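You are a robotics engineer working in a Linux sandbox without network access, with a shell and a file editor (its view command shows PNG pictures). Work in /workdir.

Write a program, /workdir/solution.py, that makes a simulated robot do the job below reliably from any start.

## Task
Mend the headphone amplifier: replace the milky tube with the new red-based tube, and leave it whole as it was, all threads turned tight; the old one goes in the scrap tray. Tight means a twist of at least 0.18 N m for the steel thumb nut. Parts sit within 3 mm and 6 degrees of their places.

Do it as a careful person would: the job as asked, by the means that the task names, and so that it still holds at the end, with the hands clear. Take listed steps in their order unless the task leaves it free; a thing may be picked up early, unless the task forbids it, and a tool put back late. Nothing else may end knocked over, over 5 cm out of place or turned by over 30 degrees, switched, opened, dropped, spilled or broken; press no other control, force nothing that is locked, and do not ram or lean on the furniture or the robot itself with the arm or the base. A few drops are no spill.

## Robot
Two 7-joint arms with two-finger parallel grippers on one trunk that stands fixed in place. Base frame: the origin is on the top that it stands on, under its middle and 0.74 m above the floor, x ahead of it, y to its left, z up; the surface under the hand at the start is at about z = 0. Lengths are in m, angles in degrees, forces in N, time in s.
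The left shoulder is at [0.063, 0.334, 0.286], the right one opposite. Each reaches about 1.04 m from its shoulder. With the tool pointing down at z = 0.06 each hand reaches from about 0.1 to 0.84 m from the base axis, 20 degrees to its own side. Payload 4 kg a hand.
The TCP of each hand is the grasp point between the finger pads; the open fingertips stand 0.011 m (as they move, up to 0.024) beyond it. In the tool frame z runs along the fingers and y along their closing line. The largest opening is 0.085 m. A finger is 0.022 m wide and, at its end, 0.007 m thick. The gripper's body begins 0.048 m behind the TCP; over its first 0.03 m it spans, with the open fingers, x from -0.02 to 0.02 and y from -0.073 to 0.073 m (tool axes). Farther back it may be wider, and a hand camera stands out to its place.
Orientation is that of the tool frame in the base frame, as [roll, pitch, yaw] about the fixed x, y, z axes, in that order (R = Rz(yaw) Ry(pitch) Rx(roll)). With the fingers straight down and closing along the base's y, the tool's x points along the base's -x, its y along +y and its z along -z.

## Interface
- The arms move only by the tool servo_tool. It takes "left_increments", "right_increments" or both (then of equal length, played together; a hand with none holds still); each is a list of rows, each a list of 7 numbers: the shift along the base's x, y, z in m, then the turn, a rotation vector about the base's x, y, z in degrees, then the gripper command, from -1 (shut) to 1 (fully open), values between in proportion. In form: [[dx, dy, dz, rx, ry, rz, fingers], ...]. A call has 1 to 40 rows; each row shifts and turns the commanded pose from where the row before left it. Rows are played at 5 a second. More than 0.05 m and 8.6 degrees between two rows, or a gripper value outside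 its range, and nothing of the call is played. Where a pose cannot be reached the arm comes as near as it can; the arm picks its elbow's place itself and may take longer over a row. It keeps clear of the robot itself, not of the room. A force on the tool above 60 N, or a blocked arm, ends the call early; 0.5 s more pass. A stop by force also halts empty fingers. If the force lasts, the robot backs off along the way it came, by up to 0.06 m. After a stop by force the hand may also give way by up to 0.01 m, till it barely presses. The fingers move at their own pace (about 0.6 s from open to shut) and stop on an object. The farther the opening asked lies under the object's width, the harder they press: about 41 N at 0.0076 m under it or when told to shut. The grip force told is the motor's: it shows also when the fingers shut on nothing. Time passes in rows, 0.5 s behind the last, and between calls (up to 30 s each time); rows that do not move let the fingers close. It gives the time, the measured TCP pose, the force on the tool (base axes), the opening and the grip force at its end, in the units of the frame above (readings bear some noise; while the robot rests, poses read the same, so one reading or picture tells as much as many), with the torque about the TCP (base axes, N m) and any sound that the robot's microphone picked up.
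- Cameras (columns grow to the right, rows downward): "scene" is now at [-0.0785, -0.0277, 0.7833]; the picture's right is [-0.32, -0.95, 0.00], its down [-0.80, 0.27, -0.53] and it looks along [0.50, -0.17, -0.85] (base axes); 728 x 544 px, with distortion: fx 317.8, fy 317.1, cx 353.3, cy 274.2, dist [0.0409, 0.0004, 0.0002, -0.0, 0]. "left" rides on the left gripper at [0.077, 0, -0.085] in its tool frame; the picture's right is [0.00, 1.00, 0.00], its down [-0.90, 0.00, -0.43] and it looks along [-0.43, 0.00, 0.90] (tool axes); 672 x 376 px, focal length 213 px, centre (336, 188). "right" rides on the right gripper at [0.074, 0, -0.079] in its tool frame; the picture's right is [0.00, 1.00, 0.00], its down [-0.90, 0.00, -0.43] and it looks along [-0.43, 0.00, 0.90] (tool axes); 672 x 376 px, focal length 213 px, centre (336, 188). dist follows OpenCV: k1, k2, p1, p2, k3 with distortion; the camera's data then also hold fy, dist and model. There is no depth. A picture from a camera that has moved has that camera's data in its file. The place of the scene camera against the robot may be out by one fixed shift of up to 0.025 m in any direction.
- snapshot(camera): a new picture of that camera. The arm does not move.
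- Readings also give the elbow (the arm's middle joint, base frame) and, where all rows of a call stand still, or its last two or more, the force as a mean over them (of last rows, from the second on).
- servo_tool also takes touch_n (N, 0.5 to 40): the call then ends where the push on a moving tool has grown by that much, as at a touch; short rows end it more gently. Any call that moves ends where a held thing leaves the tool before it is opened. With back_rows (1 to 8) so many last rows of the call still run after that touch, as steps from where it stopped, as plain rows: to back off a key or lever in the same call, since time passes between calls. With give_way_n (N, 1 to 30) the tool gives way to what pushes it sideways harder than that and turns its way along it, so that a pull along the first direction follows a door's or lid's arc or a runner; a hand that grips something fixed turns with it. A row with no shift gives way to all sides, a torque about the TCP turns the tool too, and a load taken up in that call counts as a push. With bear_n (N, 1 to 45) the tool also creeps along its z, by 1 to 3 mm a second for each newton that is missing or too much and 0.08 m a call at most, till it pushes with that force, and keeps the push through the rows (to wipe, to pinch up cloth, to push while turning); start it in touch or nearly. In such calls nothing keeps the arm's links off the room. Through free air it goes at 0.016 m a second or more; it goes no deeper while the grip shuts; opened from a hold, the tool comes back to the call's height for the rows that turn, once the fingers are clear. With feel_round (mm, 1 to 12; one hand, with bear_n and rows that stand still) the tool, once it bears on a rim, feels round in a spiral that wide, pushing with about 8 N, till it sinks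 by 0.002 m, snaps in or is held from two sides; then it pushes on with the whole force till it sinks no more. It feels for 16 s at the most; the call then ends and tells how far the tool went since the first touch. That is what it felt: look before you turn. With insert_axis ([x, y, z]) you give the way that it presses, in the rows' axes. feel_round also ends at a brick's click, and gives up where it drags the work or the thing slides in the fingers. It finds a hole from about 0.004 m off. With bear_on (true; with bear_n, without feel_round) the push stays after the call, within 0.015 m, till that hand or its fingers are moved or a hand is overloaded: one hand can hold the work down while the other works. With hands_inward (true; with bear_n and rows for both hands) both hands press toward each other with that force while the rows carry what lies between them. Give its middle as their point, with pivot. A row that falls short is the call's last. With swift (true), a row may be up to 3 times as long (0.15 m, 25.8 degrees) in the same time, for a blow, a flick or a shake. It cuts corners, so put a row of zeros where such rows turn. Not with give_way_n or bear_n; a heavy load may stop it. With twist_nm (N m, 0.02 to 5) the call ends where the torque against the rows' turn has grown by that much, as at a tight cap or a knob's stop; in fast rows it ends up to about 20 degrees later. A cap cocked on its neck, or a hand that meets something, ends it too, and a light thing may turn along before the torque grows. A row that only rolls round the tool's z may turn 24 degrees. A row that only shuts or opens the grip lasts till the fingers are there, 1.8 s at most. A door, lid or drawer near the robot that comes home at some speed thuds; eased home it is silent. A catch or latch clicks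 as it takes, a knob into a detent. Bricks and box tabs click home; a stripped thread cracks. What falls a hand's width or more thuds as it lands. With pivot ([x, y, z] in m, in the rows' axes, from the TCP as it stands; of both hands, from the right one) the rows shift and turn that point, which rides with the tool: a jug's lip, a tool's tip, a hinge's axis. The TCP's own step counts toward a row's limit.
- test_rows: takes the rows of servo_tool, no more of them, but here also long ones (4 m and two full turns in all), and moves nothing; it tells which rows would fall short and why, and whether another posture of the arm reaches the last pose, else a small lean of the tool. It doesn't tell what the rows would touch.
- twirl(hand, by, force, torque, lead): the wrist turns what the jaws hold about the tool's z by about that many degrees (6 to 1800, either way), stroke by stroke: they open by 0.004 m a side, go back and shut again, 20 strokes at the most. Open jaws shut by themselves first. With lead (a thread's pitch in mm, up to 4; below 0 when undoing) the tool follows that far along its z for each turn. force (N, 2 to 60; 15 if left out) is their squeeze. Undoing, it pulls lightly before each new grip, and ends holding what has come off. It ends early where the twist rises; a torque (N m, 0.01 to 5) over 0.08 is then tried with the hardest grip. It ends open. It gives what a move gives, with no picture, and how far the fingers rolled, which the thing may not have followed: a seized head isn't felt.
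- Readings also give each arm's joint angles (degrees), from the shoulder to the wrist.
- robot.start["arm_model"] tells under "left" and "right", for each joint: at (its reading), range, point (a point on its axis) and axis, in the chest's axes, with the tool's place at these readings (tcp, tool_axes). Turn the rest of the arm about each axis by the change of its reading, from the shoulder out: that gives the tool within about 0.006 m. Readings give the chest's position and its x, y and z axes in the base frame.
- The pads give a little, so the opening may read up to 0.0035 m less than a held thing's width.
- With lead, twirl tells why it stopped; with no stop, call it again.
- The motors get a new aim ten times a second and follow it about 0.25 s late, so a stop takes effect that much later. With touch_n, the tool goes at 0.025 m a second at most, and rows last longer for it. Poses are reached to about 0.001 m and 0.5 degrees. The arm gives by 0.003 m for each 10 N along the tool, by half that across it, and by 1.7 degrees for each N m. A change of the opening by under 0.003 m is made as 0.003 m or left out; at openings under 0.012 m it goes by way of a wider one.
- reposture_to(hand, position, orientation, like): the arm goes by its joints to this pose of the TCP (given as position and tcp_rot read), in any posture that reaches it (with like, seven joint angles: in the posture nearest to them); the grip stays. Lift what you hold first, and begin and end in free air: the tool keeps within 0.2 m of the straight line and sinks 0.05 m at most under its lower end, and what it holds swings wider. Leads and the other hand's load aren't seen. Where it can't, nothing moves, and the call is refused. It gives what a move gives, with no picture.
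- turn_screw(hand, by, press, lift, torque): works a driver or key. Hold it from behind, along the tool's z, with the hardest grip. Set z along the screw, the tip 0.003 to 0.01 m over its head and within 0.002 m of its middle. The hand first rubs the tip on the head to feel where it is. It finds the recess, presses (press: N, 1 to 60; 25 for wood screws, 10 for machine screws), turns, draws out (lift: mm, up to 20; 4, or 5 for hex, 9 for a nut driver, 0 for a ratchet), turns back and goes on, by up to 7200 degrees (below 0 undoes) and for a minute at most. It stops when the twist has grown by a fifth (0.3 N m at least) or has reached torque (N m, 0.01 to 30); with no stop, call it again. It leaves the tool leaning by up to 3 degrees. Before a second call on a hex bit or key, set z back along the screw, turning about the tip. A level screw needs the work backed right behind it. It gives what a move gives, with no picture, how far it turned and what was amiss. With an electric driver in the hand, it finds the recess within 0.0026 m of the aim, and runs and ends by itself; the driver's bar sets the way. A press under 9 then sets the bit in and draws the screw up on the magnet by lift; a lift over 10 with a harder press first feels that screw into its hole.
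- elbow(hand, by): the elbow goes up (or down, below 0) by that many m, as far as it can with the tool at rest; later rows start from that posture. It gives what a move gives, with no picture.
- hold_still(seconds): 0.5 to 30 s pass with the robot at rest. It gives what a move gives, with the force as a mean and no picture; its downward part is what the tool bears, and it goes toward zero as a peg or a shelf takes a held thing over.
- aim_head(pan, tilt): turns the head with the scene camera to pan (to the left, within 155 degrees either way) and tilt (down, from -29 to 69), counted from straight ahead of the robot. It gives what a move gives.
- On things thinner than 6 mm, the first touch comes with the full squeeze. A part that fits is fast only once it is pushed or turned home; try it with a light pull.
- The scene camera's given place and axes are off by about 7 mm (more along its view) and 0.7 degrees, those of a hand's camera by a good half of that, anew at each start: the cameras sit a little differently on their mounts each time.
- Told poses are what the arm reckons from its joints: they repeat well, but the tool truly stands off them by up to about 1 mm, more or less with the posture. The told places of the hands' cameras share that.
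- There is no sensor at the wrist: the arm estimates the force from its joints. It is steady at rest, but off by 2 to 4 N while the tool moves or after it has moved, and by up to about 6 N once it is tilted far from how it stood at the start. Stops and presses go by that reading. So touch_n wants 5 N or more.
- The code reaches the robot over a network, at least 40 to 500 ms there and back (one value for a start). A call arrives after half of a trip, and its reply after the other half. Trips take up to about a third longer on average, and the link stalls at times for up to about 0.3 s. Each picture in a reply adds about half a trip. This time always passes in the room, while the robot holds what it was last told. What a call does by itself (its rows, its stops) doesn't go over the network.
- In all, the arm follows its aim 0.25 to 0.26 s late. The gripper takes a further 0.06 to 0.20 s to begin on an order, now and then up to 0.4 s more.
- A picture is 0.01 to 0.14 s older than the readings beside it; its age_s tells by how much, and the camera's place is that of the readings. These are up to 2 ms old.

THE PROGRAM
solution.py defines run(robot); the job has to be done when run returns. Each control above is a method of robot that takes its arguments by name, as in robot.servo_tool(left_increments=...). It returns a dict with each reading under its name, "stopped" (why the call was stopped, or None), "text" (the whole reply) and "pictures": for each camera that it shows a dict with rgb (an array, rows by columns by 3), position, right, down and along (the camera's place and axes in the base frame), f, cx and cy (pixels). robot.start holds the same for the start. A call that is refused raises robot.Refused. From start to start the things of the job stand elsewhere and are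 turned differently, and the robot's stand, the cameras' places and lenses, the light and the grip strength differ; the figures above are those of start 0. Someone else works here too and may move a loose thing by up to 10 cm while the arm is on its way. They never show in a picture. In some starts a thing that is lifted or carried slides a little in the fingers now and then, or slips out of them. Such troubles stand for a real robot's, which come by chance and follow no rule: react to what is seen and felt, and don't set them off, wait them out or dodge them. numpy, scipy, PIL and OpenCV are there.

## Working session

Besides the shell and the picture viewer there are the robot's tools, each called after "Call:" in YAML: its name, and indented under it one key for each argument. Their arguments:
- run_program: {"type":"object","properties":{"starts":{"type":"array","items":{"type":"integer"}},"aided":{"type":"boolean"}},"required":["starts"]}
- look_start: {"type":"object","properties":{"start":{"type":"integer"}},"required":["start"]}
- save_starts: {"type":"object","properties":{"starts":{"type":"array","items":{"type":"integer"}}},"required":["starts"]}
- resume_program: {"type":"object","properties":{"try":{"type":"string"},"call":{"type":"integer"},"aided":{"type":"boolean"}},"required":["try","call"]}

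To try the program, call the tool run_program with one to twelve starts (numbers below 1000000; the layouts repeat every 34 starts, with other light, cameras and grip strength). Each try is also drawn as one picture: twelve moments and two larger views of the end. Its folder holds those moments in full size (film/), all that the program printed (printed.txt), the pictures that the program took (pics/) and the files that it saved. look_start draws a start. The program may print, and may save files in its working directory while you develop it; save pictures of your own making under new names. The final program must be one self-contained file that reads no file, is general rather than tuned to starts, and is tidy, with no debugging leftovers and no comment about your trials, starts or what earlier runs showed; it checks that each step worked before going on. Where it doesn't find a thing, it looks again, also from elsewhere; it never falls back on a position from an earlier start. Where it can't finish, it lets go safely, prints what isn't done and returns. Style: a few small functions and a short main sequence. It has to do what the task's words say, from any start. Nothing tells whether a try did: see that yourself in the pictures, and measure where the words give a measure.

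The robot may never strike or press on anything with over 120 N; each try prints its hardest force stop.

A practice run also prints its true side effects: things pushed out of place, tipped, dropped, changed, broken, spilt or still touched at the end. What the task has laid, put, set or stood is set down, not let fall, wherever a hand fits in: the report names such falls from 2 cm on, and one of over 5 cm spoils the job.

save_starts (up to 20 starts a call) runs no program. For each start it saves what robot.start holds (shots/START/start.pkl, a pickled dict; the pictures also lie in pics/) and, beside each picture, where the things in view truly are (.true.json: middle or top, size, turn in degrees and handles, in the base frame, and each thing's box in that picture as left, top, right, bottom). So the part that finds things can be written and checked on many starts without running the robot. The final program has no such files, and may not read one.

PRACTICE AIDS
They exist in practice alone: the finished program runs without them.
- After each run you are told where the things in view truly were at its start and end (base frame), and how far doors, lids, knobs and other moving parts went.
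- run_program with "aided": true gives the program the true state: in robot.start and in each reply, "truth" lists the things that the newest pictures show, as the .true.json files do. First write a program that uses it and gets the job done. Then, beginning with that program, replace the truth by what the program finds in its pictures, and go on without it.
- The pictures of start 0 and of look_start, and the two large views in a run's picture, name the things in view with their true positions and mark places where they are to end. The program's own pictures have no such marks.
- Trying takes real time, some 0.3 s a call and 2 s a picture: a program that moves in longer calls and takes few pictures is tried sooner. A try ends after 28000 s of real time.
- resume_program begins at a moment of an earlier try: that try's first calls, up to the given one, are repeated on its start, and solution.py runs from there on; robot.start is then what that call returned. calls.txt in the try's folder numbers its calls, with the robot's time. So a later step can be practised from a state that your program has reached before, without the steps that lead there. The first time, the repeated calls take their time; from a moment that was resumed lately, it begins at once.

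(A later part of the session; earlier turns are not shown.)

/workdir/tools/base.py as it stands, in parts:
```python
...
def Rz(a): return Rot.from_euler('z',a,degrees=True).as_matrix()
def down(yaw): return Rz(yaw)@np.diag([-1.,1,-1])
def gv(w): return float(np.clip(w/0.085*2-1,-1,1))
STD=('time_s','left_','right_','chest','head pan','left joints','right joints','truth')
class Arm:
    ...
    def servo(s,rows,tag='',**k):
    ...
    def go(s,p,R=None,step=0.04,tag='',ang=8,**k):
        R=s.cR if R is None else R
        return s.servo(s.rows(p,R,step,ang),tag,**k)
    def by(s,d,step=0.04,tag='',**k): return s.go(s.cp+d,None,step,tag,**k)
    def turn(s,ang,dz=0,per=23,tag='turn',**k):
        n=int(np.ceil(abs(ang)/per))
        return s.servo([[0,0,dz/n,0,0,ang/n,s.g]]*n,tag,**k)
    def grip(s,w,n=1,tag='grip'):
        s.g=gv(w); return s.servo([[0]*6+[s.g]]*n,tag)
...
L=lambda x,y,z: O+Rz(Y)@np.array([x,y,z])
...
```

Call:
resume_program:
  try: "runs/007_start0"
  call: 141
  aided: true

```text
start 0: the program ran to its end; ended at 535 s after 214 calls; force stops 0; side effects: ta shield is still touched; picture: runs/015_start0/film.png
truly, at the start (base frame, m): tube shield middle [0.366, -0.129, 0.097], turned 135.0 degrees; tube cage middle [0.366, -0.129, 0.105], turned 135.0 degrees; output tube middle [0.395, -0.159, 0.096], turned 135.0 degrees; output tube middle [0.336, -0.1, 0.096], turned 135.0 degrees; red-based tube middle [0.315, 0.068, 0.014], turned -23.0 degrees; steel thumb nut middle [0.416, -0.18, 0.158], turned 135.0 degrees; steel thumb nut middle [0.315, -0.078, 0.158], turned 135.0 degrees; scrap top [0.525, -0.278, 0.014], turned 135.0 degrees; headphone amplifier middle [0.343, -0.152, 0.085], turned 135.0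 degrees; blue tape carton middle [0.279, -0.583, 0.009], turned 132.0 degrees; scrap tray middle [0.525, -0.278, 0.023], turned 135.0 degrees; red tape carton middle [0.389, -0.7, 0.009], turned 139.0 degrees; black project board middle [0.311, -0.184, 0.011], turned 135.0 degrees
truly, at the end (base frame, m): tube shield middle [0.364, -0.131, 0.184], turned 136.0 degrees; retainer bar middle [0.197, -0.03, 0.014], turned 45.0 degrees; tube cage middle [0.457, -0.036, 0.046], turned 135.0 degrees; output tube middle [0.395, -0.159, 0.096], turned 135.0 degrees; output tube middle [0.335, -0.1, 0.096], turned 135.0 degrees; red-based tube middle [0.315, 0.068, 0.014], turned -23.0 degrees; steel thumb nut middle [0.281, -0.27, 0.018], turned -135.0 degrees; steel thumb nut middle [0.238, -0.229, 0.018], turned 45.0 degrees; milky tube middle [0.365, -0.129, 0.096], turned 135.0 degrees; scrap top [0.525, -0.278, 0.014], turned 135.0 degrees; headphone amplifier middle [0.343, -0.152, 0.085], turned 135.0 degrees; black project board middle [0.311, -0.184, 0.011], turned 135.0 degrees; scrap tray middle [0.525, -0.278, 0.023], turned 135.0 degrees; blue tape carton middle [0.279, -0.583, 0.009], turned 132.0 degrees; red tape carton middle [0.389, -0.7, 0.009], turned 139.0 degrees
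ntre': [0.197, -0.03, 0.014], 'size': [0.162, 0.018, 0.008], 'yaw': 45.0, 'tilt': 0, 'foot_top_z': [0.01, 0.018]}
shield (0, 0) 0 at [ 1.1 -0.4] -> [ 0.9 -0.1 -0.2] [0.8 1.5 1.4]
    {'name': 'tube shield', 'centre': [0.366, -0.129, 0.097], 'size': [0.038, 0.038, 0.076], 'yaw': 135.0, 'tilt': 0, 'foot_top_z': [0.059, 0.135]}
shield (0.001, 0) 0 at [ 1.1 -0.1] -> [0.6 0.2 9.3] [ 0.6  0.6 -1.4]
    {'name': 'tube shield', 'centre': [0.366, -0.129, 0.107], 'size': [0.038, 0.038, 0.076], 'yaw': 136.0, 'tilt': 2, 'foot_top_z': [0.068, 0.145]}
shield (0.002, 0) 0 at [ 2.3 -0.1] -> [ 2.3 -0.4  9.5] [-0.4  0.9  1.2]
    {'name': 'tube shield', 'centre': [0.365, -0.128, 0.107], 'size': [0.038, 0.038, 0.076], 'yaw': 136.0, 'tilt': 1, 'foot_top_z': [0.069, 0.146]}
shield (0.003, 0) 0 at [ 3.3 -0.1] -> [2.9 0.2 9.4] [-0.2  0.6  0.7]
    {'name': 'tube shield', 'centre': [0.364, -0.127, 0.107], 'size': [0.038, 0.038, 0.076], 'yaw': 136.0, 'tilt': 1, 'foot_top_z': [0.069, 0.145]}
shield (-0.002, 0) 0 at [-1.8  0.1] -> [-2.  -0.1  9. ] [0.1 1.2 1.2]
    {'name': 'tube shield', 'centre': [0.368, -0.13, 0.107], 'size': [0.038, 0.038, 0.076], 'yaw': 136.0, 'tilt': 2, 'foot_top_z': [0.068, 0.146]}
shield (0, 0.001) 0 at [0.6 1.2] -> [-0.3  0.8 -0.6] [0.1 1.5 1. ]
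    {'name': 'tube shield', 'centre': [0.366, -0.13, 0.098], 'size': [0.038, 0.038, 0.076], 'yaw': 136.0, 'tilt': 2, 'foot_top_z': [0.059, 0.136]}
shield (0, 0.002) 0 at [0.3 1.8] -> [0.6 2.3 9.5] [-0.6  0.4  0.5]
    {'name': 'tube shield', 'centre': [0.364, -0.13, 0.108], 'size': [0.038, 0.038, 0.076], 'yaw': 136.0, 'tilt': 2, 'foot_top_z': [0.069, 0.146]}
shield (0, 0.003) 0 at [0.1 2.6] -> [-0.7  2.7 -0.9] [-1.4  1.4  0.5]
    {'name': 'tube shield', 'centre': [0.365, -0.131, 0.098], 'size': [0.038, 0.038, 0.076], 'yaw': 135.0, 'tilt': 2, 'foot_top_z': [0.059, 0.136]}
shield (0, -0.002) 0 at [ 0.2 -1.9] -> [ 0.4 -1.6  9. ] [-0.8  1.2 -0.3]
    {'name': 'tube shield', 'centre': [0.367, -0.128, 0.107], 'size': [0.038, 0.038, 0.076], 'yaw': 136.0, 'tilt': 1, 'foot_top_z': [0.069, 0.146]}
shield (0.004, 0) 0 at [ 4.1 -0.1] -> [ 3.5 -0.3  8.5] [0.5 1.2 1. ]
    {'name': 'tube shield', 'centre': [0.364, -0.127, 0.107], 'size': [0.038, 0.038, 0.076], 'yaw': 136.0, 'tilt': 0, 'foot_top_z': [0.069, 0.145]}
shield (0, 0.004) 0 at [0.9 4.3] -> [-0.4  4.  27.7] [-0.6  1.5  0.5]
    {'name': 'tube shield', 'centre': [0.364, -0.132, 0.127], 'size': [0.038, 0.038, 0.076], 'yaw': 136.0, 'tilt': 1, 'foot_top_z': [0.088, 0.165]}
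```

```bash
cd /workdir && cut -c1-170 runs/015_start0/printed.txt | sed "s/'size': [^]]*],//; s/'name'://"
```

```text
cage (0, 0) 0 at [-0.8 -0.3] -> [-0.1 -0.1  2.9] [-1.  -0.4 -1.8]
    { 'tube cage', 'centre': [0.365, -0.128, 0.105],  'yaw': 135.0, 'tilt': 0, 'foot_top_z': [0.059, 0.151]}
cage (0.001, 0) 0 at [1.1 0.2] -> [0.2 0.2 2.9] [-0.1  2.1 -1.3]
    { 'tube cage', 'centre': [0.365, -0.128, 0.105],  'yaw': 135.0, 'tilt': 0, 'foot_top_z': [0.059, 0.151]}
cage (0.002, 0) 0 at [2.6 0.1] -> [ 2.1  0.3 13.7] [-0.4  2.1 -1.4]
    { 'tube cage', 'centre': [0.364, -0.127, 0.116],  'yaw': 135.0, 'tilt': 0, 'foot_top_z': [0.07, 0.162]}
cage (0.003, 0) 0 at [ 3.7 -0.7] -> [ 2.4 -0.  13.8] [-1.3  1.4 -0.9]
    { 'tube cage', 'centre': [0.363, -0.126, 0.116],  'yaw': 135.0, 'tilt': 0, 'foot_top_z': [0.07, 0.162]}
cage (-0.002, 0) 0 at [-1.2 -0.4] -> [-1.2 -0.2  3. ] [-0.2  0.9 -0.5]
    { 'tube cage', 'centre': [0.366, -0.129, 0.105],  'yaw': 135.0, 'tilt': 0, 'foot_top_z': [0.059, 0.152]}
cage (0, 0.001) 0 at [0.4 0.7] -> [-0.4  0.6  3.1] [0.4 1.1 1.8]
    { 'tube cage', 'centre': [0.365, -0.129, 0.105],  'yaw': 135.0, 'tilt': 0, 'foot_top_z': [0.059, 0.151]}
cage (0, 0.002) 0 at [0.6 2.3] -> [-0.   2.1  2.7] [-1.   0.9  0. ]
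    { 'tube cage', 'centre': [0.364, -0.13, 0.105],  'yaw': 135.0, 'tilt': 0, 'foot_top_z': [0.059, 0.151]}
cage (0, 0.003) 0 at [0.1 2.7] -> [0.8 2.5 4. ] [ 0.6  1.5 -1.6]
    { 'tube cage', 'centre': [0.363, -0.129, 0.107],  'yaw': 135.0, 'tilt': 1, 'foot_top_z': [0.059, 0.154]}
cage (0, -0.002) 0 at [-0.1 -1.2] -> [ 0.  -0.6  2.7] [0.1 0.8 0.9]
    { 'tube cage', 'centre': [0.366, -0.128, 0.105],  'yaw': 135.0, 'tilt': 0, 'foot_top_z': [0.059, 0.151]}
cage (0, 0) 1 at [ 0.4 -0.9] -> [-1.6 -1.   9. ] [-0.8  1.5 -0.6]
    { 'tube cage', 'centre': [0.369, -0.13, 0.112],  'yaw': 136.0, 'tilt': 4, 'foot_top_z': [0.06, 0.163]}
cage (0, 0) 2 at [1.5 0.1] -> [ 1.7 -0.  13.4] [-0.4  0.8  0.9]
    { 'tube cage', 'centre': [0.364, -0.127, 0.116],  'yaw': 137.0, 'tilt': 0, 'foot_top_z': [0.07, 0.162]}
cage high (0.002, 0) [ 0.3641 -0.1279  0.1601] [ 0.4 -0.6  0.2]
cage high (0.004, 0) [ 0.363  -0.1267  0.1601] [-0.3 -0.7  0. ]
cage high (0, 0.003) [ 0.3636 -0.1309  0.1578] [ 0.3  0.3 -0.8]
cage high (0, 0.005) [ 0.3623 -0.1333  0.1597] [-0.5 -0.2  2.2]
    { 'tube cage', 'centre': [0.457, -0.036, 0.046],  'yaw': 135.0, 'tilt': 0, 'foot_top_z': [0.0, 0.092]}
    { 'tube cage', 'centre': [0.457, -0.036, 0.046],  'yaw': 135.0, 'tilt': 0, 'foot_top_z': [0.0, 0.092]}
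bar (0, 0) 0 at [0.8 0.7] -> [ 1.3  0.1 -0.2] [-0.2  0.8  0.9]
    { 'retainer bar', 'centre': [0.365, -0.128, 0.142],  'yaw': 135.0, 'tilt': 0, 'foot_top_z': [0.138, 0.146]}
bar (0.001, 0) 0 at [1.1 0.2] -> [ 0.6  0.6 -0.2] [-1.   1.8  1.2]
    { 'retainer bar', 'centre': [0.365, -0.129, 0.142],  'yaw': 135.0, 'tilt': 0, 'foot_top_z': [0.138, 0.146]}
bar (0.002, 0) 0 at [1.3 0.1] -> [ 1.2 -0.1 -0.4] [0.1 0.2 2.3]
    { 'retainer bar', 'centre': [0.365, -0.128, 0.142],  'yaw': 135.0, 'tilt': 0, 'foot_top_z': [0.138, 0.146]}
bar (0.003, 0) 0 at [ 4.5 -0.3] -> [ 3.6  0.1 20.7] [0.7 1.4 0.5]
    { 'retainer bar', 'centre': [0.363, -0.126, 0.163],  'yaw': 135.0, 'tilt': 0, 'foot_top_z': [0.159, 0.167]}
bar (-0.002, 0) 0 at [-1.8 -0. ] -> [-1.1 -0.1 20.2] [-0.5  0.4  1.6]
    { 'retainer bar', 'centre': [0.367, -0.13, 0.162],  'yaw': 135.0, 'tilt': 0, 'foot_top_z': [0.158, 0.166]}
bar (0, 0.001) 0 at [-1.   0.6] -> [-0.7  0.7 -0.2] [-0.7  1.6  0.6]
    { 'retainer bar', 'centre': [0.366, -0.13, 0.142],  'yaw': 135.0, 'tilt': 0, 'foot_top_z': [0.138, 0.146]}
bar (0, 0.002) 0 at [-0.   1.7] -> [ 0.3  1.7 -0.2] [-1.3  1.4  0.5]
    { 'retainer bar', 'centre': [0.364, -0.13, 0.142],  'yaw': 135.0, 'tilt': 0, 'foot_top_z': [0.138, 0.146]}
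bar (0, 0.003) 0 at [0.1 3.2] -> [-0.4  3.4 20.8] [-0.2  1.1  1.6]
    { 'retainer bar', 'centre': [0.364, -0.131, 0.163],  'yaw': 135.0, 'tilt': 0, 'foot_top_z': [0.159, 0.167]}
bar (0, -0.002) 0 at [ 0.3 -1.8] -> [-0.1 -1.8 20.6] [0.3 1.5 1.2]
    { 'retainer bar', 'centre': [0.367, -0.127, 0.163],  'yaw': 135.0, 'tilt': 0, 'foot_top_z': [0.159, 0.167]}
bar (0, 0) 1 at [ 0.1 -0. ] -> [ 0.6  0.4 -0.4] [-0.7 -0.2  0.9]
    { 'retainer bar', 'centre': [0.365, -0.128, 0.142],  'yaw': 135.0, 'tilt': 0, 'foot_top_z': [0.138, 0.146]}
bar (0, 0) 2 at [-0.3 -0.3] -> [-0.6 -0.6 17.5] [-0.7  2.1 -0.1]
    { 'retainer bar', 'centre': [0.367, -0.129, 0.16],  'yaw': 137.0, 'tilt': 3, 'foot_top_z': [0.152, 0.168]}
    { 'retainer bar', 'centre': [0.197, -0.03, 0.014],  'yaw': 45.0, 'tilt': 0, 'foot_top_z': [0.01, 0.018]}
    { 'retainer bar', 'centre': [0.197, -0.03, 0.014],  'yaw': 45.0, 'tilt': 0, 'foot_top_z': [0.01, 0.018]}
shield (0, 0) 0 at [ 1.1 -0.4] -> [ 0.9 -0.1 -0.2] [0.8 1.5 1.4]
    { 'tube shield', 'centre': [0.366, -0.129, 0.097],  'yaw': 135.0, 'tilt': 0, 'foot_top_z': [0.059, 0.135]}
shield (0.001, 0) 0 at [ 1.1 -0.1] -> [0.6 0.2 9.3] [ 0.6  0.6 -1.4]
    { 'tube shield', 'centre': [0.366, -0.129, 0.107],  'yaw': 136.0, 'tilt': 2, 'foot_top_z': [0.068, 0.145]}
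shield (0.002, 0) 0 at [ 2.3 -0.1] -> [ 2.3 -0.4  9.5] [-0.4  0.9  1.2]
    { 'tube shield', 'centre': [0.365, -0.128, 0.107],  'yaw': 136.0, 'tilt': 1, 'foot_top_z': [0.069, 0.146]}
shield (0.003, 0) 0 at [ 3.3 -0.1] -> [2.9 0.2 9.4] [-0.2  0.6  0.7]
    { 'tube shield', 'centre': [0.364, -0.127, 0.107],  'yaw': 136.0, 'tilt': 1, 'foot_top_z': [0.069, 0.145]}
shield (-0.002, 0) 0 at [-1.8  0.1] -> [-2.  -0.1  9. ] [0.1 1.2 1.2]
    { 'tube shield', 'centre': [0.368, -0.13, 0.107],  'yaw': 136.0, 'tilt': 2, 'foot_top_z': [0.068, 0.146]}
shield (0, 0.001) 0 at [0.6 1.2] -> [-0.3  0.8 -0.6] [0.1 1.5 1. ]
    { 'tube shield', 'centre': [0.366, -0.13, 0.098],  'yaw': 136.0, 'tilt': 2, 'foot_top_z': [0.059, 0.136]}
shield (0, 0.002) 0 at [0.3 1.8] -> [0.6 2.3 9.5] [-0.6  0.4  0.5]
    { 'tube shield', 'centre': [0.364, -0.13, 0.108],  'yaw': 136.0, 'tilt': 2, 'foot_top_z': [0.069, 0.146]}
shield (0, 0.003) 0 at [0.1 2.6] -> [-0.7  2.7 -0.9] [-1.4  1.4  0.5]
    { 'tube shield', 'centre': [0.365, -0.131, 0.098],  'yaw': 135.0, 'tilt': 2, 'foot_top_z': [0.059, 0.136]}
shield (0, -0.002) 0 at [ 0.2 -1.9] -> [ 0.4 -1.6  9. ] [-0.8  1.2 -0.3]
    { 'tube shield', 'centre': [0.367, -0.128, 0.107],  'yaw': 136.0, 'tilt': 1, 'foot_top_z': [0.069, 0.146]}
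shield (0.004, 0) 0 at [ 4.1 -0.1] -> [ 3.5 -0.3  8.5] [0.5 1.2 1. ]
    { 'tube shield', 'centre': [0.364, -0.127, 0.107],  'yaw': 136.0, 'tilt': 0, 'foot_top_z': [0.069, 0.145]}
shield (0, 0.004) 0 at [0.9 4.3] -> [-0.4  4.  27.7] [-0.6  1.5  0.5]
    { 'tube shield', 'centre': [0.364, -0.132, 0.127],  'yaw': 136.0, 'tilt': 1, 'foot_top_z': [0.088, 0.165]}
```

```bash
cd /workdir && cat tools/base.py > solution.py && cat >> solution.py <<'E'
def run(robot):
    a=Arm(robot,'left',gv(0.045))
    sh=a.show; a.show=lambda t='':None
    def nut(tag):
        r=robot.snapshot(camera='left'); n=[t for t in r['truth'] if 'nut' in t['name']]
        n=min(n,key=lambda t:np.linalg.norm(np.array(t['centre'])-a.p)) if n else {}
        print('  ',tag,(Rz(-135)@(a.p-O)*1000).round(1),'F',a.F,'Tz',a.r['left_ft_torque'][2],'w',a.w,'q7',a.r['left_joint angles'][6],n.get('centre'),n.get('yaw'),n.get('tilt'),n.get('foot_top_z'),[l[:70] for l in a.r['text'].split('\n') if not l.startswith(STD)])
    def fine(p,n=3):
        for k in range(n):
            e=(p-a.p)*[1,1,0]
            if np.linalg.norm(e)<0.0003: break
            a.by(e)
    a.by([0,0,0.05]); c=np.array([0.2375,-0.229,0])
    a.go(c+[0,0,0.23],down(45)); a.go(c+[0,0,0.09]); nut('above'); a.go(c+[0,0,0.036]); a.grip(0.018); nut('got'); a.go(c+[0,0,0.22]); nut('up')
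    for d in [(0.003,0),(0.002,0),(0,0.002),(0.001,0),(0,0)]:
        a.go(a.cp*[1,1,0]+[0,0,0.195]);a.go(L(0.072+d[0],d[1],0.195),down(195)); a.go(L(0.072+d[0],d[1],0.189)); fine(L(0.072+d[0],d[1],0))
        a.by([0,0,-0.012],step=0.003,touch_n=6); nut(f'touch {d}')
    for k in range(15):
        a.by([0,0,-0.002]) if k==0 else None
        a.turn(-180,dz=-0.0005,twist_nm=0.3); nut(f'stroke {k}')
        if a.r['stopped']: break
        a.grip(0.04); a.turn(180); a.grip(0.018)
    for k in range(12):
        a.turn(-4); nut('more')
    a.grip(0.04); nut('open')
E
```

```text
(no output)
```

Call:
resume_program:
  try: "runs/007_start0"
  call: 141
  aided: true

```text
start 0: the program ran to its end; ended at 400 s after 108 calls; force stops 0; side effects: none; picture: runs/016_start0/film.png
truly, at the start (base frame, m): tube shield middle [0.366, -0.129, 0.097], turned 135.0 degrees; tube cage middle [0.366, -0.129, 0.105], turned 135.0 degrees; output tube middle [0.395, -0.159, 0.096], turned 135.0 degrees; output tube middle [0.336, -0.1, 0.096], turned 135.0 degrees; red-based tube middle [0.315, 0.068, 0.014], turned -23.0 degrees; steel thumb nut middle [0.416, -0.18, 0.158], turned 135.0 degrees; steel thumb nut middle [0.315, -0.078, 0.158], turned 135.0 degrees; scrap top [0.525, -0.278, 0.014], turned 135.0 degrees; headphone amplifier middle [0.343, -0.152, 0.085], turned 135.0 degrees; blue tape carton middle [0.279, -0.583, 0.009], turned 132.0 degrees; scrap tray middle [0.525, -0.278, 0.023], turned 135.0 degrees; red tape carton middle [0.389, -0.7, 0.009], turned 139.0 degrees; black project board middle [0.311, -0.184, 0.011], turned 135.0 degrees
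truly, at the end (base frame, m): tube shield middle [0.365, -0.129, 0.097], turned 135.0 degrees; retainer bar middle [0.365, -0.129, 0.142], turned 135.0 degrees; tube cage middle [0.365, -0.13, 0.105], turned 135.0 degrees; output tube middle [0.395, -0.159, 0.096], turned 135.0 degrees; output tube middle [0.335, -0.1, 0.096], turned 135.0 degrees; red-based tube middle [0.315, 0.068, 0.014], turned -23.0 degrees; steel thumb nut middle [0.281, -0.27, 0.018], turned -135.0 degrees; steel thumb nut middle [0.186, -0.192, 0.018], turned 40.0 degrees; scrap top [0.525, -0.278, 0.014], turned 135.0 degrees; headphone amplifier middle [0.343, -0.152, 0.085], turned 135.0 degrees; black project board middle [0.311, -0.184, 0.011], turned 135.0 degrees; scrap tray middle [0.525, -0.278, 0.023], turned 135.0 degrees; blue tape carton middle [0.279, -0.583, 0.009], turned 132.0 degrees; red tape carton middle [0.389, -0.7, 0.009], turned 139.0 degrees
, 0.018] 40.0 0 [0.01, 0.025] []
   stroke 0 [ 71.7   0.1 175.1] F [-0.4  0.5  1.4] Tz -0.07 w 0.0176 q7 72.3 [0.186, -0.192, 0.018] 40.0 0 [0.01, 0.025] []
   stroke 1 [ 71.6   1.1 175.3] F [-1.3  1.6  2.9] Tz -0.04 w 0.0176 q7 72.8 [0.186, -0.192, 0.018] 40.0 0 [0.01, 0.025] []
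   stroke 2 [ 71.4   2.1 175.3] F [-2.2  0.3  4.5] Tz -0.04 w 0.0176 q7 72.4 [0.186, -0.192, 0.018] 40.0 0 [0.01, 0.025] []
   stroke 3 [ 70.8   1.8 175.2] F [-0.2  0.3  6.7] Tz -0.05 w 0.0176 q7 72.2 [0.186, -0.192, 0.018] 40.0 0 [0.01, 0.025] []
   stroke 4 [ 70.6   1.8 175.1] F [0.3 0.  8.2] Tz 0.04 w 0.0176 q7 72.4 [0.186, -0.192, 0.018] 40.0 0 [0.01, 0.025] []
   stroke 5 [ 70.5   1.9 175.2] F [-1.5 -0.2  9.8] Tz -0.09 w 0.018 q7 71.8 [0.186, -0.192, 0.018] 40.0 0 [0.01, 0.025] []
   stroke 6 [ 68.7   1.5 175.4] F [-0.4  1.  -1. ] Tz -0.11 w 0.018 q7 11.6 [0.186, -0.192, 0.018] 40.0 0 [0.01, 0.025] ['stopped in row 5 (left hand): the torque grew by the amount asked; the']
   more [ 68.9   2.  175.3] F [-0.3  1.6 -1.2] Tz -0.1 w 0.018 q7 15.1 [0.186, -0.192, 0.018] 40.0 0 [0.01, 0.025] []
   more [ 69.4   1.1 175.2] F [0.2 2.2 0.5] Tz 0.02 w 0.018 q7 18.5 [0.186, -0.192, 0.018] 40.0 0 [0.01, 0.025] []
   more [ 69.4   1.8 175.3] F [-0.3  1.1 -0.1] Tz 0.01 w 0.018 q7 21.8 [0.186, -0.192, 0.018] 40.0 0 [0.01, 0.025] []
   more [ 69.4   1.8 175.3] F [-0.7  1.   1. ] Tz -0.07 w 0.018 q7 25.2 [0.186, -0.192, 0.018] 40.0 0 [0.01, 0.025] []
   more [ 69.7   1.5 175.3] F [-0.1  1.8  2.1] Tz -0.15 w 0.018 q7 28.7 [0.186, -0.192, 0.018] 40.0 0 [0.01, 0.025] []
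   more [ 68.8   1.5 175.1] F [-0.1  1.9 -0.1] Tz 0.01 w 0.018 q7 32.2 [0.186, -0.192, 0.018] 40.0 0 [0.01, 0.025] []
   more [ 69.2   1.6 175.1] F [-1.4  0.7  0.8] Tz 0.01 w 0.018 q7 35.6 [0.186, -0.192, 0.018] 40.0 0 [0.01, 0.025] []
   more [ 69.4   2.3 175.4] F [ 0.1  2.  -0.2] Tz 0.03 w 0.018 q7 39.0 [0.186, -0.192, 0.018] 40.0 0 [0.01, 0.025] []
   more [ 69.7   1.3 175.1] F [-0.5  0.9 -0.5] Tz 0.06 w 0.018 q7 42.5 [0.186, -0.192, 0.018] 40.0 0 [0.01, 0.025] []
   more [ 69.4   1.7 175.1] F [-1.   1.1 -0.6] Tz 0.0 w 0.018 q7 45.8 [0.186, -0.192, 0.018] 40.0 0 [0.01, 0.025] []
   more [ 69.5   1.9 175.2] F [-1.   1.4  0.7] Tz -0.01 w 0.018 q7 49.5 [0.186, -0.192, 0.018] 40.0 0 [0.01, 0.025] []
   more [ 68.7   1.4 175.3] F [-0.3  1.5 -0.5] Tz -0.12 w 0.018 q7 52.9 [0.186, -0.192, 0.018] 40.0 0 [0.01, 0.025] []
   open [ 69.5   1.6 175.3] F [ 0.   1.7 -0.3] Tz -0.1 w 0.04 q7 52.8 [0.186, -0.192, 0.018] 40.0 0 [0.01, 0.025] []
```

```bash
cd /workdir && cut -c1-260 runs/016_start0/printed.txt | head -20; cat runs/016_start0/pics/$(ls runs/016_start0/pics | grep json | tail -1) | head -50
```

```text
   above [ 19.  160.6  90.5] F [-0.5  0.7 -0.1] Tz -0.2 w 0.0456 q7 84.5 [0.219, -0.215, 0.018] 46.0 1 [0.01, 0.025] []
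   got [ 19.5 160.9  36. ] F [-0.3  1.1 -0.4] Tz -0.01 w 0.0176 q7 85.5 [0.281, -0.27, 0.018] -135.0 0 [0.01, 0.025] []
   up [ 19.4 160.8 220.6] F [ 0.2  1.3 -0.4] Tz -0.11 w 0.0176 q7 79.6 [0.281, -0.27, 0.018] -135.0 0 [0.01, 0.025] []
   touch (0.003, 0) [ 75.2   0.8 176.9] F [-0.3 -0.1  0. ] Tz 0.08 w 0.0176 q7 -30.5 [0.186, -0.192, 0.018] 40.0 0 [0.01, 0.025] []
   touch (0.002, 0) [ 74.8  -0.7 177.1] F [-0.2  1.3  0. ] Tz 0.1 w 0.0176 q7 -30.2 [0.186, -0.192, 0.018] 40.0 0 [0.01, 0.025] []
   touch (0, 0.002) [ 71.7   1.6 176.5] F [ 0.5  0.6 -0.6] Tz 0.1 w 0.0176 q7 -30.9 [0.186, -0.192, 0.018] 40.0 0 [0.01, 0.025] []
   touch (0.001, 0) [ 73.3  -0.8 176.6] F [ 0.3  0.4 -0.1] Tz 0.11 w 0.0176 q7 -30.4 [0.186, -0.192, 0.018] 40.0 0 [0.01, 0.025] []
   touch (0, 0) [ 72.1   0.2 177.2] F [-0.7  0.8 -0.1] Tz 0.05 w 0.0176 q7 -30.4 [0.186, -0.192, 0.018] 40.0 0 [0.01, 0.025] []
   stroke 0 [ 71.7   0.1 175.1] F [-0.4  0.5  1.4] Tz -0.07 w 0.0176 q7 72.3 [0.186, -0.192, 0.018] 40.0 0 [0.01, 0.025] []
   stroke 1 [ 71.6   1.1 175.3] F [-1.3  1.6  2.9] Tz -0.04 w 0.0176 q7 72.8 [0.186, -0.192, 0.018] 40.0 0 [0.01, 0.025] []
   stroke 2 [ 71.4   2.1 175.3] F [-2.2  0.3  4.5] Tz -0.04 w 0.0176 q7 72.4 [0.186, -0.192, 0.018] 40.0 0 [0.01, 0.025] []
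   stroke 3 [ 70.8   1.8 175.2] F [-0.2  0.3  6.7] Tz -0.05 w 0.0176 q7 72.2 [0.186, -0.192, 0.018] 40.0 0 [0.01, 0.025] []
   stroke 4 [ 70.6   1.8 175.1] F [0.3 0.  8.2] Tz 0.04 w 0.0176 q7 72.4 [0.186, -0.192, 0.018] 40.0 0 [0.01, 0.025] []
   stroke 5 [ 70.5   1.9 175.2] F [-1.5 -0.2  9.8] Tz -0.09 w 0.018 q7 71.8 [0.186, -0.192, 0.018] 40.0 0 [0.01, 0.025] []
   stroke 6 [ 68.7   1.5 175.4] F [-0.4  1.  -1. ] Tz -0.11 w 0.018 q7 11.6 [0.186, -0.192, 0.018] 40.0 0 [0.01, 0.025] ['stopped in row 5 (left hand): the torque grew by the amount asked; the']
   more [ 68.9   2.  175.3] F [-0.3  1.6 -1.2] Tz -0.1 w 0.018 q7 15.1 [0.186, -0.192, 0.018] 40.0 0 [0.01, 0.025] []
   more [ 69.4   1.1 175.2] F [0.2 2.2 0.5] Tz 0.02 w 0.018 q7 18.5 [0.186, -0.192, 0.018] 40.0 0 [0.01, 0.025] []
   more [ 69.4   1.8 175.3] F [-0.3  1.1 -0.1] Tz 0.01 w 0.018 q7 21.8 [0.186, -0.192, 0.018] 40.0 0 [0.01, 0.025] []
   more [ 69.4   1.8 175.3] F [-0.7  1.   1. ] Tz -0.07 w 0.018 q7 25.2 [0.186, -0.192, 0.018] 40.0 0 [0.01, 0.025] []
   more [ 69.7   1.5 175.3] F [-0.1  1.8  2.1] Tz -0.15 w 0.018 q7 28.7 [0.186, -0.192, 0.018] 40.0 0 [0.01, 0.025] []
{"position": [0.2923, -0.1537, 0.26], "right": [-0.9546, 0.298, -0.0045], "down": [0.2676, 0.8635, 0.4275], "along": [0.1313, 0.4069, -0.904], "f": 213.2, "cx": 336.0, "cy": 188.0, "age_s": 0.082}
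```

```bash
cd /workdir && python3 - <<'E'
s=open('solution.py').read()
s=s.replace("a.go(c+[0,0,0.09]); nut('above');","a.go(c+[0,0,0.09]); nut('above'); robot.hold_still(seconds=2); c=np.array([0.186,-0.192,0]); a.go(c+[0,0,0.09],down(40)); nut('again');")
s=s.replace("r=robot.snapshot(camera='left'); n=[t for t in r['truth'] if 'nut' in t['name']]","r=robot.snapshot(camera='left'); n=[t for t in r['truth'] if 'nut' in t['name']]")
open('solution.py','w').write(s)
E
```

```text
(no output)
```

Call:
resume_program:
  try: "runs/007_start0"
  call: 141
  aided: true

```text
start 0: the program ran to its end; ended at 482 s after 152 calls; force stops 0; side effects: none; picture: runs/017_start0/film.png
truly, at the start (base frame, m): tube shield middle [0.366, -0.129, 0.097], turned 135.0 degrees; tube cage middle [0.366, -0.129, 0.105], turned 135.0 degrees; output tube middle [0.395, -0.159, 0.096], turned 135.0 degrees; output tube middle [0.336, -0.1, 0.096], turned 135.0 degrees; red-based tube middle [0.315, 0.068, 0.014], turned -23.0 degrees; steel thumb nut middle [0.416, -0.18, 0.158], turned 135.0 degrees; steel thumb nut middle [0.315, -0.078, 0.158], turned 135.0 degrees; scrap top [0.525, -0.278, 0.014], turned 135.0 degrees; headphone amplifier middle [0.343, -0.152, 0.085], turned 135.0 degrees; blue tape carton middle [0.279, -0.583, 0.009], turned 132.0 degrees; scrap tray middle [0.525, -0.278, 0.023], turned 135.0 degrees; red tape carton middle [0.389, -0.7, 0.009], turned 139.0 degrees; black project board middle [0.311, -0.184, 0.011], turned 135.0 degrees
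truly, at the end (base frame, m): tube shield middle [0.363, -0.129, 0.097], turned 136.0 degrees; tube cage middle [0.362, -0.128, 0.105], turned 137.0 degrees; output tube middle [0.393, -0.158, 0.096], turned 136.0 degrees; output tube middle [0.332, -0.1, 0.096], turned 136.0 degrees; red-based tube middle [0.315, 0.068, 0.014], turned -23.0 degrees; steel thumb nut middle [0.281, -0.27, 0.018], turned -135.0 degrees; steel thumb nut middle [0.365, -0.102, 0.164], turned 30.0 degrees; scrap top [0.525, -0.278, 0.014], turned 135.0 degrees; headphone amplifier middle [0.341, -0.152, 0.085], turned 136.0 degrees; black project board middle [0.311, -0.184, 0.011], turned 135.0 degrees; scrap tray middle [0.525, -0.278, 0.023], turned 135.0 degrees; blue tape carton middle [0.279, -0.583, 0.009], turned 132.0 degrees; red tape carton middle [0.389, -0.7, 0.009], turned 139.0 degrees
] -157.0 90 [0.145, 0.182] []
   stroke 8 [ 71.1  -0.2 175.7] F [-0.1  1.4 -1.2] Tz -0.09 w 0.0176 q7 71.7 [0.326, -0.12, 0.164] -157.0 90 [0.146, 0.182] []
   stroke 9 [ 70.9  -0.8 175.4] F [1.1 0.3 1.4] Tz -0.14 w 0.0176 q7 71.7 [0.325, -0.121, 0.164] -157.0 90 [0.146, 0.182] []
   stroke 10 [ 70.6  -0.5 175.2] F [0.8 0.9 2.3] Tz -0.06 w 0.0176 q7 71.9 [0.325, -0.12, 0.164] -157.0 90 [0.146, 0.182] []
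   stroke 11 [ 70.9   1.  175.4] F [-2.1  2.   3. ] Tz 0.01 w 0.018 q7 71.9 [0.326, -0.119, 0.164] -159.0 90 [0.146, 0.182] []
   stroke 12 [ 71.2   1.8 175.3] F [-2.   1.1  4.2] Tz -0.1 w 0.018 q7 71.4 [0.34, -0.115, 0.164] -157.0 90 [0.147, 0.181] []
   stroke 13 [ 71.8   2.9 175.3] F [-2.4 -0.3  8.2] Tz 0.02 w 0.0176 q7 71.7 [0.342, -0.113, 0.164] -153.0 90 [0.146, 0.182] []
   stroke 14 [ 72.6   2.6 175.2] F [-3.1  2.4  8. ] Tz -0.06 w 0.018 q7 71.3 [0.363, -0.106, 0.164] 27.0 90 [0.146, 0.182] []
   more [ 70.1   0.6 174.8] F [-1.2  1.4  6.8] Tz -0.13 w 0.0176 q7 -27.9 [0.364, -0.102, 0.164] 30.0 90 [0.146, 0.182] []
   more [ 70.5   0.9 174.9] F [-1.9  0.9  6.4] Tz -0.08 w 0.0176 q7 -24.6 [0.364, -0.102, 0.164] 30.0 90 [0.146, 0.182] []
   more [ 70.4   1.4 174.9] F [-3.4  0.1  6.5] Tz -0.08 w 0.0176 q7 -21.1 [0.364, -0.102, 0.164] 30.0 90 [0.146, 0.182] []
   more [ 70.6   1.1 174.8] F [ 0.3 -0.5  7.1] Tz 0.0 w 0.0176 q7 -17.9 [0.364, -0.102, 0.164] 30.0 90 [0.146, 0.182] []
   more [ 70.6   1.5 174.9] F [-3.6  1.   6.8] Tz 0.02 w 0.0176 q7 -13.8 [0.365, -0.102, 0.164] 30.0 90 [0.146, 0.182] []
   more [ 70.7   1.4 174.9] F [-1.9  1.   7.2] Tz -0.04 w 0.0176 q7 -10.8 [0.365, -0.102, 0.164] 30.0 90 [0.146, 0.182] []
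   more [ 70.8   1.6 174.8] F [-3.3  0.5  8.3] Tz -0.04 w 0.0176 q7 -7.4 [0.365, -0.102, 0.164] 30.0 90 [0.146, 0.182] []
   more [ 70.9   1.6 174.8] F [-2.8  1.3  7.8] Tz 0.03 w 0.0176 q7 -3.9 [0.365, -0.102, 0.164] 30.0 90 [0.146, 0.182] []
   more [ 70.9   1.4 174.8] F [-2.7  1.5  7.2] Tz -0.02 w 0.0176 q7 -0.3 [0.365, -0.102, 0.164] 30.0 90 [0.146, 0.182] []
   more [ 70.2   1.5 174.8] F [-1.4  0.2  6. ] Tz -0.04 w 0.0176 q7 2.9 [0.365, -0.102, 0.164] 30.0 90 [0.146, 0.182] []
   more [ 70.5   1.3 174.8] F [ 0.  -0.2  6.3] Tz -0.02 w 0.0176 q7 7.1 [0.365, -0.102, 0.164] 30.0 90 [0.146, 0.182] []
   more [ 70.4   1.4 174.8] F [-0.8 -0.9  6.1] Tz -0.06 w 0.0176 q7 10.3 [0.365, -0.102, 0.164] 30.0 90 [0.146, 0.182] []
   open [ 70.1   0.8 175. ] F [-0.3  1.2 -0.6] Tz -0.06 w 0.0408 q7 10.1 [0.365, -0.102, 0.164] 30.0 90 [0.146, 0.182] []
```

```bash
cd /workdir && cut -c1-220 runs/017_start0/printed.txt
```

```text
   above [ 19.  160.6  90.5] F [-0.5  0.7 -0.1] Tz -0.2 w 0.0456 q7 84.5 [0.219, -0.215, 0.018] 46.0 1 [0.01, 0.025] []
   again [ 81.8 171.   90.1] F [-0.9  0.5  0.7] Tz -0.02 w 0.0456 q7 87.2 [0.186, -0.192, 0.018] 40.0 0 [0.01, 0.025] []
   got [ 81.8 171.3  35.8] F [ 0.5  1.3 -0.4] Tz 0.05 w 0.026 q7 89.6 [0.187, -0.192, 0.018] 40.0 0 [0.01, 0.025] []
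   up [ 82.5 170.6 220. ] F [-1.1  1.2 -0.2] Tz -0.11 w 0.026 q7 82.7 [0.187, -0.191, 0.202] 40.0 0 [0.194, 0.21] []
   touch (0.003, 0) [ 75.6  -0.4 184.7] F [-0.5  1.2  0.7] Tz 0.07 w 0.026 q7 -30.2 [0.312, -0.075, 0.167] -165.0 0 [0.159, 0.174] ['stopped in row 5 (left hand): the force on the tool changed by as much']
   touch (0.002, 0) [ 74.2  -0.7 184.7] F [0.5 1.2 0.5] Tz 0.03 w 0.026 q7 -31.0 [0.314, -0.076, 0.167] -165.0 0 [0.159, 0.174] ['stopped in row 4 (left hand): the force on the tool changed by as much']
   touch (0, 0.002) [ 72.3   1.3 182.8] F [-1.2  3.1  0.4] Tz 0.01 w 0.026 q7 -31.4 [0.314, -0.079, 0.164] -164.0 0 [0.157, 0.172] ['stopped in row 4 (left hand): the force on the tool changed by as much']
   touch (0.001, 0) [ 73.1   0.4 184.8] F [0.3 2.  0.4] Tz 0.16 w 0.026 q7 -31.2 [0.314, -0.077, 0.167] -164.0 0 [0.159, 0.174] ['stopped in row 4 (left hand): the force on the tool changed by as much']
   touch (0, 0) [ 71.8  -0.3 185. ] F [ 0.8  0.3 -0.3] Tz -0.02 w 0.026 q7 -32.3 [0.315, -0.078, 0.167] -164.0 0 [0.159, 0.174] ['stopped in row 5 (left hand): the force on the tool changed by as much']
   stroke 0 [ 70.9   2.2 185.3] F [-1.2  1.2  3.9] Tz -0.1 w 0.026 q7 72.5 [0.314, -0.08, 0.167] 16.0 1 [0.159, 0.174] []
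   stroke 1 [ 71.4  -0.1 181.5] F [0.3 0.  0.2] Tz -0.1 w 0.0176 q7 72.1 [0.301, -0.095, 0.164] -78.0 90 [0.145, 0.182] []
   stroke 2 [ 70.   -0.4 181.3] F [ 0.4  0.4 -1.6] Tz -0.05 w 0.0176 q7 72.6 [0.325, -0.12, 0.164] -154.0 90 [0.145, 0.182] []
   stroke 3 [ 71.3  -0.4 179.9] F [-0.6  0.4 -1.3] Tz -0.05 w 0.0176 q7 71.9 [0.325, -0.12, 0.164] -154.0 90 [0.145, 0.182] []
   stroke 4 [ 71.7  -0.  178.6] F [-1.2  0.6  0.3] Tz -0.03 w 0.0176 q7 71.8 [0.325, -0.12, 0.164] -154.0 90 [0.145, 0.182] []
   stroke 5 [ 71.1  -0.1 178.1] F [-0.9  0.1 -0.4] Tz 0.08 w 0.0176 q7 72.1 [0.326, -0.12, 0.164] -157.0 90 [0.145, 0.182] []
   stroke 6 [ 70.9   0.1 176.8] F [-0.8  0.4 -0.6] Tz -0.18 w 0.0176 q7 72.2 [0.326, -0.12, 0.164] -157.0 90 [0.145, 0.182] []
   stroke 7 [ 70.9  -0.4 176.8] F [-1.   1.3 -0.1] Tz 0.07 w 0.0176 q7 72.1 [0.326, -0.12, 0.164] -157.0 90 [0.145, 0.182] []
   stroke 8 [ 71.1  -0.2 175.7] F [-0.1  1.4 -1.2] Tz -0.09 w 0.0176 q7 71.7 [0.326, -0.12, 0.164] -157.0 90 [0.146, 0.182] []
   stroke 9 [ 70.9  -0.8 175.4] F [1.1 0.3 1.4] Tz -0.14 w 0.0176 q7 71.7 [0.325, -0.121, 0.164] -157.0 90 [0.146, 0.182] []
   stroke 10 [ 70.6  -0.5 175.2] F [0.8 0.9 2.3] Tz -0.06 w 0.0176 q7 71.9 [0.325, -0.12, 0.164] -157.0 90 [0.146, 0.182] []
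   stroke 11 [ 70.9   1.  175.4] F [-2.1  2.   3. ] Tz 0.01 w 0.018 q7 71.9 [0.326, -0.119, 0.164] -159.0 90 [0.146, 0.182] []
   stroke 12 [ 71.2   1.8 175.3] F [-2.   1.1  4.2] Tz -0.1 w 0.018 q7 71.4 [0.34, -0.115, 0.164] -157.0 90 [0.147, 0.181] []
   stroke 13 [ 71.8   2.9 175.3] F [-2.4 -0.3  8.2] Tz 0.02 w 0.0176 q7 71.7 [0.342, -0.113, 0.164] -153.0 90 [0.146, 0.182] []
   stroke 14 [ 72.6   2.6 175.2] F [-3.1  2.4  8. ] Tz -0.06 w 0.018 q7 71.3 [0.363, -0.106, 0.164] 27.0 90 [0.146, 0.182] []
   more [ 70.1   0.6 174.8] F [-1.2  1.4  6.8] Tz -0.13 w 0.0176 q7 -27.9 [0.364, -0.102, 0.164] 30.0 90 [0.146, 0.182] []
   more [ 70.5   0.9 174.9] F [-1.9  0.9  6.4] Tz -0.08 w 0.0176 q7 -24.6 [0.364, -0.102, 0.164] 30.0 90 [0.146, 0.182] []
   more [ 70.4   1.4 174.9] F [-3.4  0.1  6.5] Tz -0.08 w 0.0176 q7 -21.1 [0.364, -0.102, 0.164] 30.0 90 [0.146, 0.182] []
   more [ 70.6   1.1 174.8] F [ 0.3 -0.5  7.1] Tz 0.0 w 0.0176 q7 -17.9 [0.364, -0.102, 0.164] 30.0 90 [0.146, 0.182] []
   more [ 70.6   1.5 174.9] F [-3.6  1.   6.8] Tz 0.02 w 0.0176 q7 -13.8 [0.365, -0.102, 0.164] 30.0 90 [0.146, 0.182] []
   more [ 70.7   1.4 174.9] F [-1.9  1.   7.2] Tz -0.04 w 0.0176 q7 -10.8 [0.365, -0.102, 0.164] 30.0 90 [0.146, 0.182] []
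   more [ 70.8   1.6 174.8] F [-3.3  0.5  8.3] Tz -0.04 w 0.0176 q7 -7.4 [0.365, -0.102, 0.164] 30.0 90 [0.146, 0.182] []
   more [ 70.9   1.6 174.8] F [-2.8  1.3  7.8] Tz 0.03 w 0.0176 q7 -3.9 [0.365, -0.102, 0.164] 30.0 90 [0.146, 0.182] []
   more [ 70.9   1.4 174.8] F [-2.7  1.5  7.2] Tz -0.02 w 0.0176 q7 -0.3 [0.365, -0.102, 0.164] 30.0 90 [0.146, 0.182] []
   more [ 70.2   1.5 174.8] F [-1.4  0.2  6. ] Tz -0.04 w 0.0176 q7 2.9 [0.365, -0.102, 0.164] 30.0 90 [0.146, 0.182] []
   more [ 70.5   1.3 174.8] F [ 0.  -0.2  6.3] Tz -0.02 w 0.0176 q7 7.1 [0.365, -0.102, 0.164] 30.0 90 [0.146, 0.182] []
   more [ 70.4   1.4 174.8] F [-0.8 -0.9  6.1] Tz -0.06 w 0.0176 q7 10.3 [0.365, -0.102, 0.164] 30.0 90 [0.146, 0.182] []
   open [ 70.1   0.8 175. ] F [-0.3  1.2 -0.6] Tz -0.06 w 0.0408 q7 10.1 [0.365, -0.102, 0.164] 30.0 90 [0.146, 0.182] []
```

```bash
cd /workdir && sed -n 142,160p runs/017_start0/calls.txt | tr '\n' ';'; cat tools/base.py > solution.py && cat >> solution.py <<'E'
def run(robot):
    a=Arm(robot,'left',gv(0.018))
    sh=a.show; a.show=lambda t='':None
    def nut(tag):
        r=robot.snapshot(camera='left'); n=[t for t in r['truth'] if 'nut' in t['name']]
        n=min(n,key=lambda t:np.linalg.norm(np.array(t['centre'])-a.p)) if n else {}
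        print('  ',tag,a.r['time_s'],(Rz(-135)@(a.p-O)*1000).round(1),'F',a.F,'Tz',a.r['left_ft_torque'][2],'w',a.w,'q7',a.r['left_joint angles'][6],n.get('centre'),n.get('yaw'),n.get('tilt'),n.get('foot_top_z'),[l[:370] for l in a.r['text'].split('\n') if not l.startswith(STD)])
    def fine(p,n=3):
        for k in range(n):
            e=(p-a.p)*[1,1,0]
            if np.linalg.norm(e)<0.0003: break
            a.by(e)
    nut('start')
    for d in [(0.002,0),(-0.002,0),(0,-0.001),(0,0.003),(0,0)]:
        a.go(a.cp*[1,1,0]+[0,0,0.195]);a.go(L(0.072+d[0],d[1],0.195),down(195)); a.go(L(0.072+d[0],d[1],0.189)); fine(L(0.072+d[0],d[1],0))
        a.by([0,0,-0.012],step=0.003,touch_n=6); nut(f'touch {d}')
        a.servo([[0]*6+[a.g]]*3,bear_n=8,feel_round=4); nut('felt')
    for k in range(16):
        a.turn(-180,dz=-0.0005,twist_nm=0.4); nut(f'stroke {k}')
        if a.r['stopped']: break
        if k==0: a.by([0,0,0.006]); nut('pull'); a.by([0,0,-0.006])
        a.grip(0.04); a.turn(180); a.grip(0.018)
    for k in range(10):
        a.turn(-4); nut('more')
    a.grip(0.04); nut('open')
E
```

```text
142 274.1 s servo_tool;143 275.9 s servo_tool;144 277.4 s servo_tool;145 277.6 s snapshot;146 280.4 s hold_still;147 281.5 s servo_tool;148 281.7 s snapshot;149 282.9 s servo_tool;150 284.7 s servo_tool;151 284.9 s snapshot;152 286.7 s servo_tool;153 286.9 s snapshot;154 287.9 s servo_tool;155 292.6 s servo_tool;156 293.4 s servo_tool;157 294.3 s servo_tool;158 295.2 s servo_tool;159 296.1 s servo_tool;160 297.7 s servo_tool;
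```

Call:
resume_program:
  try: "runs/017_start0"
  call: 153
  aided: true

```text
start 0: the program ran to its end; ended at 536 s after 149 calls; force stops 0; side effects: none; picture: runs/018_start0/film.png
truly, at the start (base frame, m): tube shield middle [0.366, -0.129, 0.097], turned 135.0 degrees; tube cage middle [0.366, -0.129, 0.105], turned 135.0 degrees; output tube middle [0.395, -0.159, 0.096], turned 135.0 degrees; output tube middle [0.336, -0.1, 0.096], turned 135.0 degrees; red-based tube middle [0.315, 0.068, 0.014], turned -23.0 degrees; steel thumb nut middle [0.416, -0.18, 0.158], turned 135.0 degrees; steel thumb nut middle [0.315, -0.078, 0.158], turned 135.0 degrees; scrap top [0.525, -0.278, 0.014], turned 135.0 degrees; headphone amplifier middle [0.343, -0.152, 0.085], turned 135.0 degrees; blue tape carton middle [0.279, -0.583, 0.009], turned 132.0 degrees; scrap tray middle [0.525, -0.278, 0.023], turned 135.0 degrees; red tape carton middle [0.389, -0.7, 0.009], turned 139.0 degrees; black project board middle [0.311, -0.184, 0.011], turned 135.0 degrees
truly, at the end (base frame, m): tube shield middle [0.366, -0.126, 0.097], turned 134.0 degrees; tube cage middle [0.365, -0.124, 0.105], turned 135.0 degrees; output tube middle [0.395, -0.155, 0.096], turned 135.0 degrees; output tube middle [0.336, -0.095, 0.096], turned 135.0 degrees; red-based tube middle [0.315, 0.068, 0.014], turned -23.0 degrees; steel thumb nut middle [0.282, -0.271, 0.018], turned -135.0 degrees; steel thumb nut middle [0.311, -0.084, 0.16], turned 172.0 degrees; scrap top [0.526, -0.279, 0.014], turned 135.0 degrees; headphone amplifier middle [0.343, -0.148, 0.085], turned 135.0 degrees; black project board middle [0.312, -0.185, 0.011],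 turned 135.0 degrees; scrap tray middle [0.526, -0.279, 0.023], turned 135.0 degrees; blue tape carton middle [0.279, -0.583, 0.009], turned 132.0 degrees; red tape carton middle [0.389, -0.7, 0.009], turned 139.0 degrees
2, 0.162] -146.0 6 [0.153, 0.171] []
   stroke 8 447.7 [ 69.9   5.9 175.3] F [-9.8  2.9 12. ] Tz 0.12 w 0.0248 q7 66.1 [0.316, -0.082, 0.164] 30.0 5 [0.155, 0.173] []
   stroke 9 457.8 [ 68.7   3.6 175. ] F [-7.6  3.7 11.2] Tz 0.04 w 0.0252 q7 66.2 [0.317, -0.082, 0.163] -147.0 2 [0.155, 0.171] []
   stroke 10 467.1 [ 68.9   4.3 175.4] F [-8.5  4.9 11.1] Tz -0.07 w 0.0248 q7 66.3 [0.315, -0.083, 0.162] 32.0 4 [0.154, 0.171] []
   stroke 11 477.0 [ 69.4   5.4 175. ] F [-11.1   5.2  13.3] Tz 0.04 w 0.0248 q7 66.5 [0.317, -0.082, 0.163] -149.0 2 [0.155, 0.171] []
   stroke 12 486.8 [ 68.7   4.3 175.1] F [-9.3  5.3 16.4] Tz 0.01 w 0.0248 q7 66.6 [0.317, -0.082, 0.163] 31.0 1 [0.155, 0.17] []
   stroke 13 496.4 [ 68.4   4.  175.3] F [-9.1  6.6 17.8] Tz 0.01 w 0.0248 q7 66.6 [0.317, -0.083, 0.162] -148.0 2 [0.154, 0.17] []
   stroke 14 505.4 [ 69.2   4.9 175.2] F [-10.3   5.4  18.4] Tz 0.09 w 0.0248 q7 66.6 [0.317, -0.083, 0.163] 32.0 1 [0.155, 0.17] []
   stroke 15 515.2 [ 69.6   6.1 175. ] F [-12.    5.1  19. ] Tz 0.15 w 0.0248 q7 66.7 [0.314, -0.083, 0.163] -149.0 1 [0.155, 0.17] []
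   more 523.1 [ 65.4  -0.6 174.6] F [-4.6  6.  18.6] Tz 0.12 w 0.0252 q7 -31.8 [0.314, -0.084, 0.162] -152.0 3 [0.154, 0.17] []
   more 524.3 [ 64.8  -1.  174.6] F [-4.1  6.7 17.9] Tz 0.17 w 0.0252 q7 -28.7 [0.314, -0.083, 0.162] -156.0 3 [0.154, 0.171] []
   more 525.5 [ 64.6  -0.8 174.7] F [-3.5  3.8 17.5] Tz 0.1 w 0.0252 q7 -25.2 [0.314, -0.083, 0.162] -160.0 3 [0.154, 0.171] []
   more 526.7 [ 64.3  -0.2 174.8] F [-2.6  4.3 18.3] Tz 0.12 w 0.0252 q7 -21.6 [0.314, -0.083, 0.162] -164.0 3 [0.154, 0.171] []
   more 527.9 [ 64.3   0.4 174.8] F [-3.8  4.1 17.5] Tz 0.09 w 0.0252 q7 -18.3 [0.314, -0.083, 0.162] -168.0 3 [0.154, 0.171] []
   more 529.1 [ 64.3   0.7 174.5] F [-5.3  2.8 17.9] Tz 0.07 w 0.0252 q7 -14.8 [0.314, -0.083, 0.162] -172.0 3 [0.154, 0.171] []
   more 530.3 [ 64.3   1.3 174.5] F [-3.8  2.  18.1] Tz 0.05 w 0.0252 q7 -11.7 [0.313, -0.083, 0.162] -176.0 3 [0.154, 0.171] []
   more 531.5 [ 64.2   1.8 174.8] F [-4.1  2.4 18.1] Tz 0.15 w 0.0252 q7 -8.3 [0.313, -0.083, 0.162] 180.0 3 [0.154, 0.171] []
   more 532.7 [ 64.3   2.5 174.8] F [-7.6  0.2 18.4] Tz 0.18 w 0.0252 q7 -4.5 [0.312, -0.083, 0.162] 176.0 3 [0.154, 0.171] []
   more 533.9 [ 65.    2.9 174.7] F [-5.5  1.7 17.4] Tz 0.2 w 0.0252 q7 -1.1 [0.312, -0.083, 0.162] 172.0 3 [0.154, 0.171] []
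   open 535.9 [ 65.    2.9 174.8] F [0.5 2.4 0.2] Tz 0.04 w 0.04 q7 -1.2 [0.311, -0.084, 0.16] 172.0 16 [0.148, 0.172] []
```

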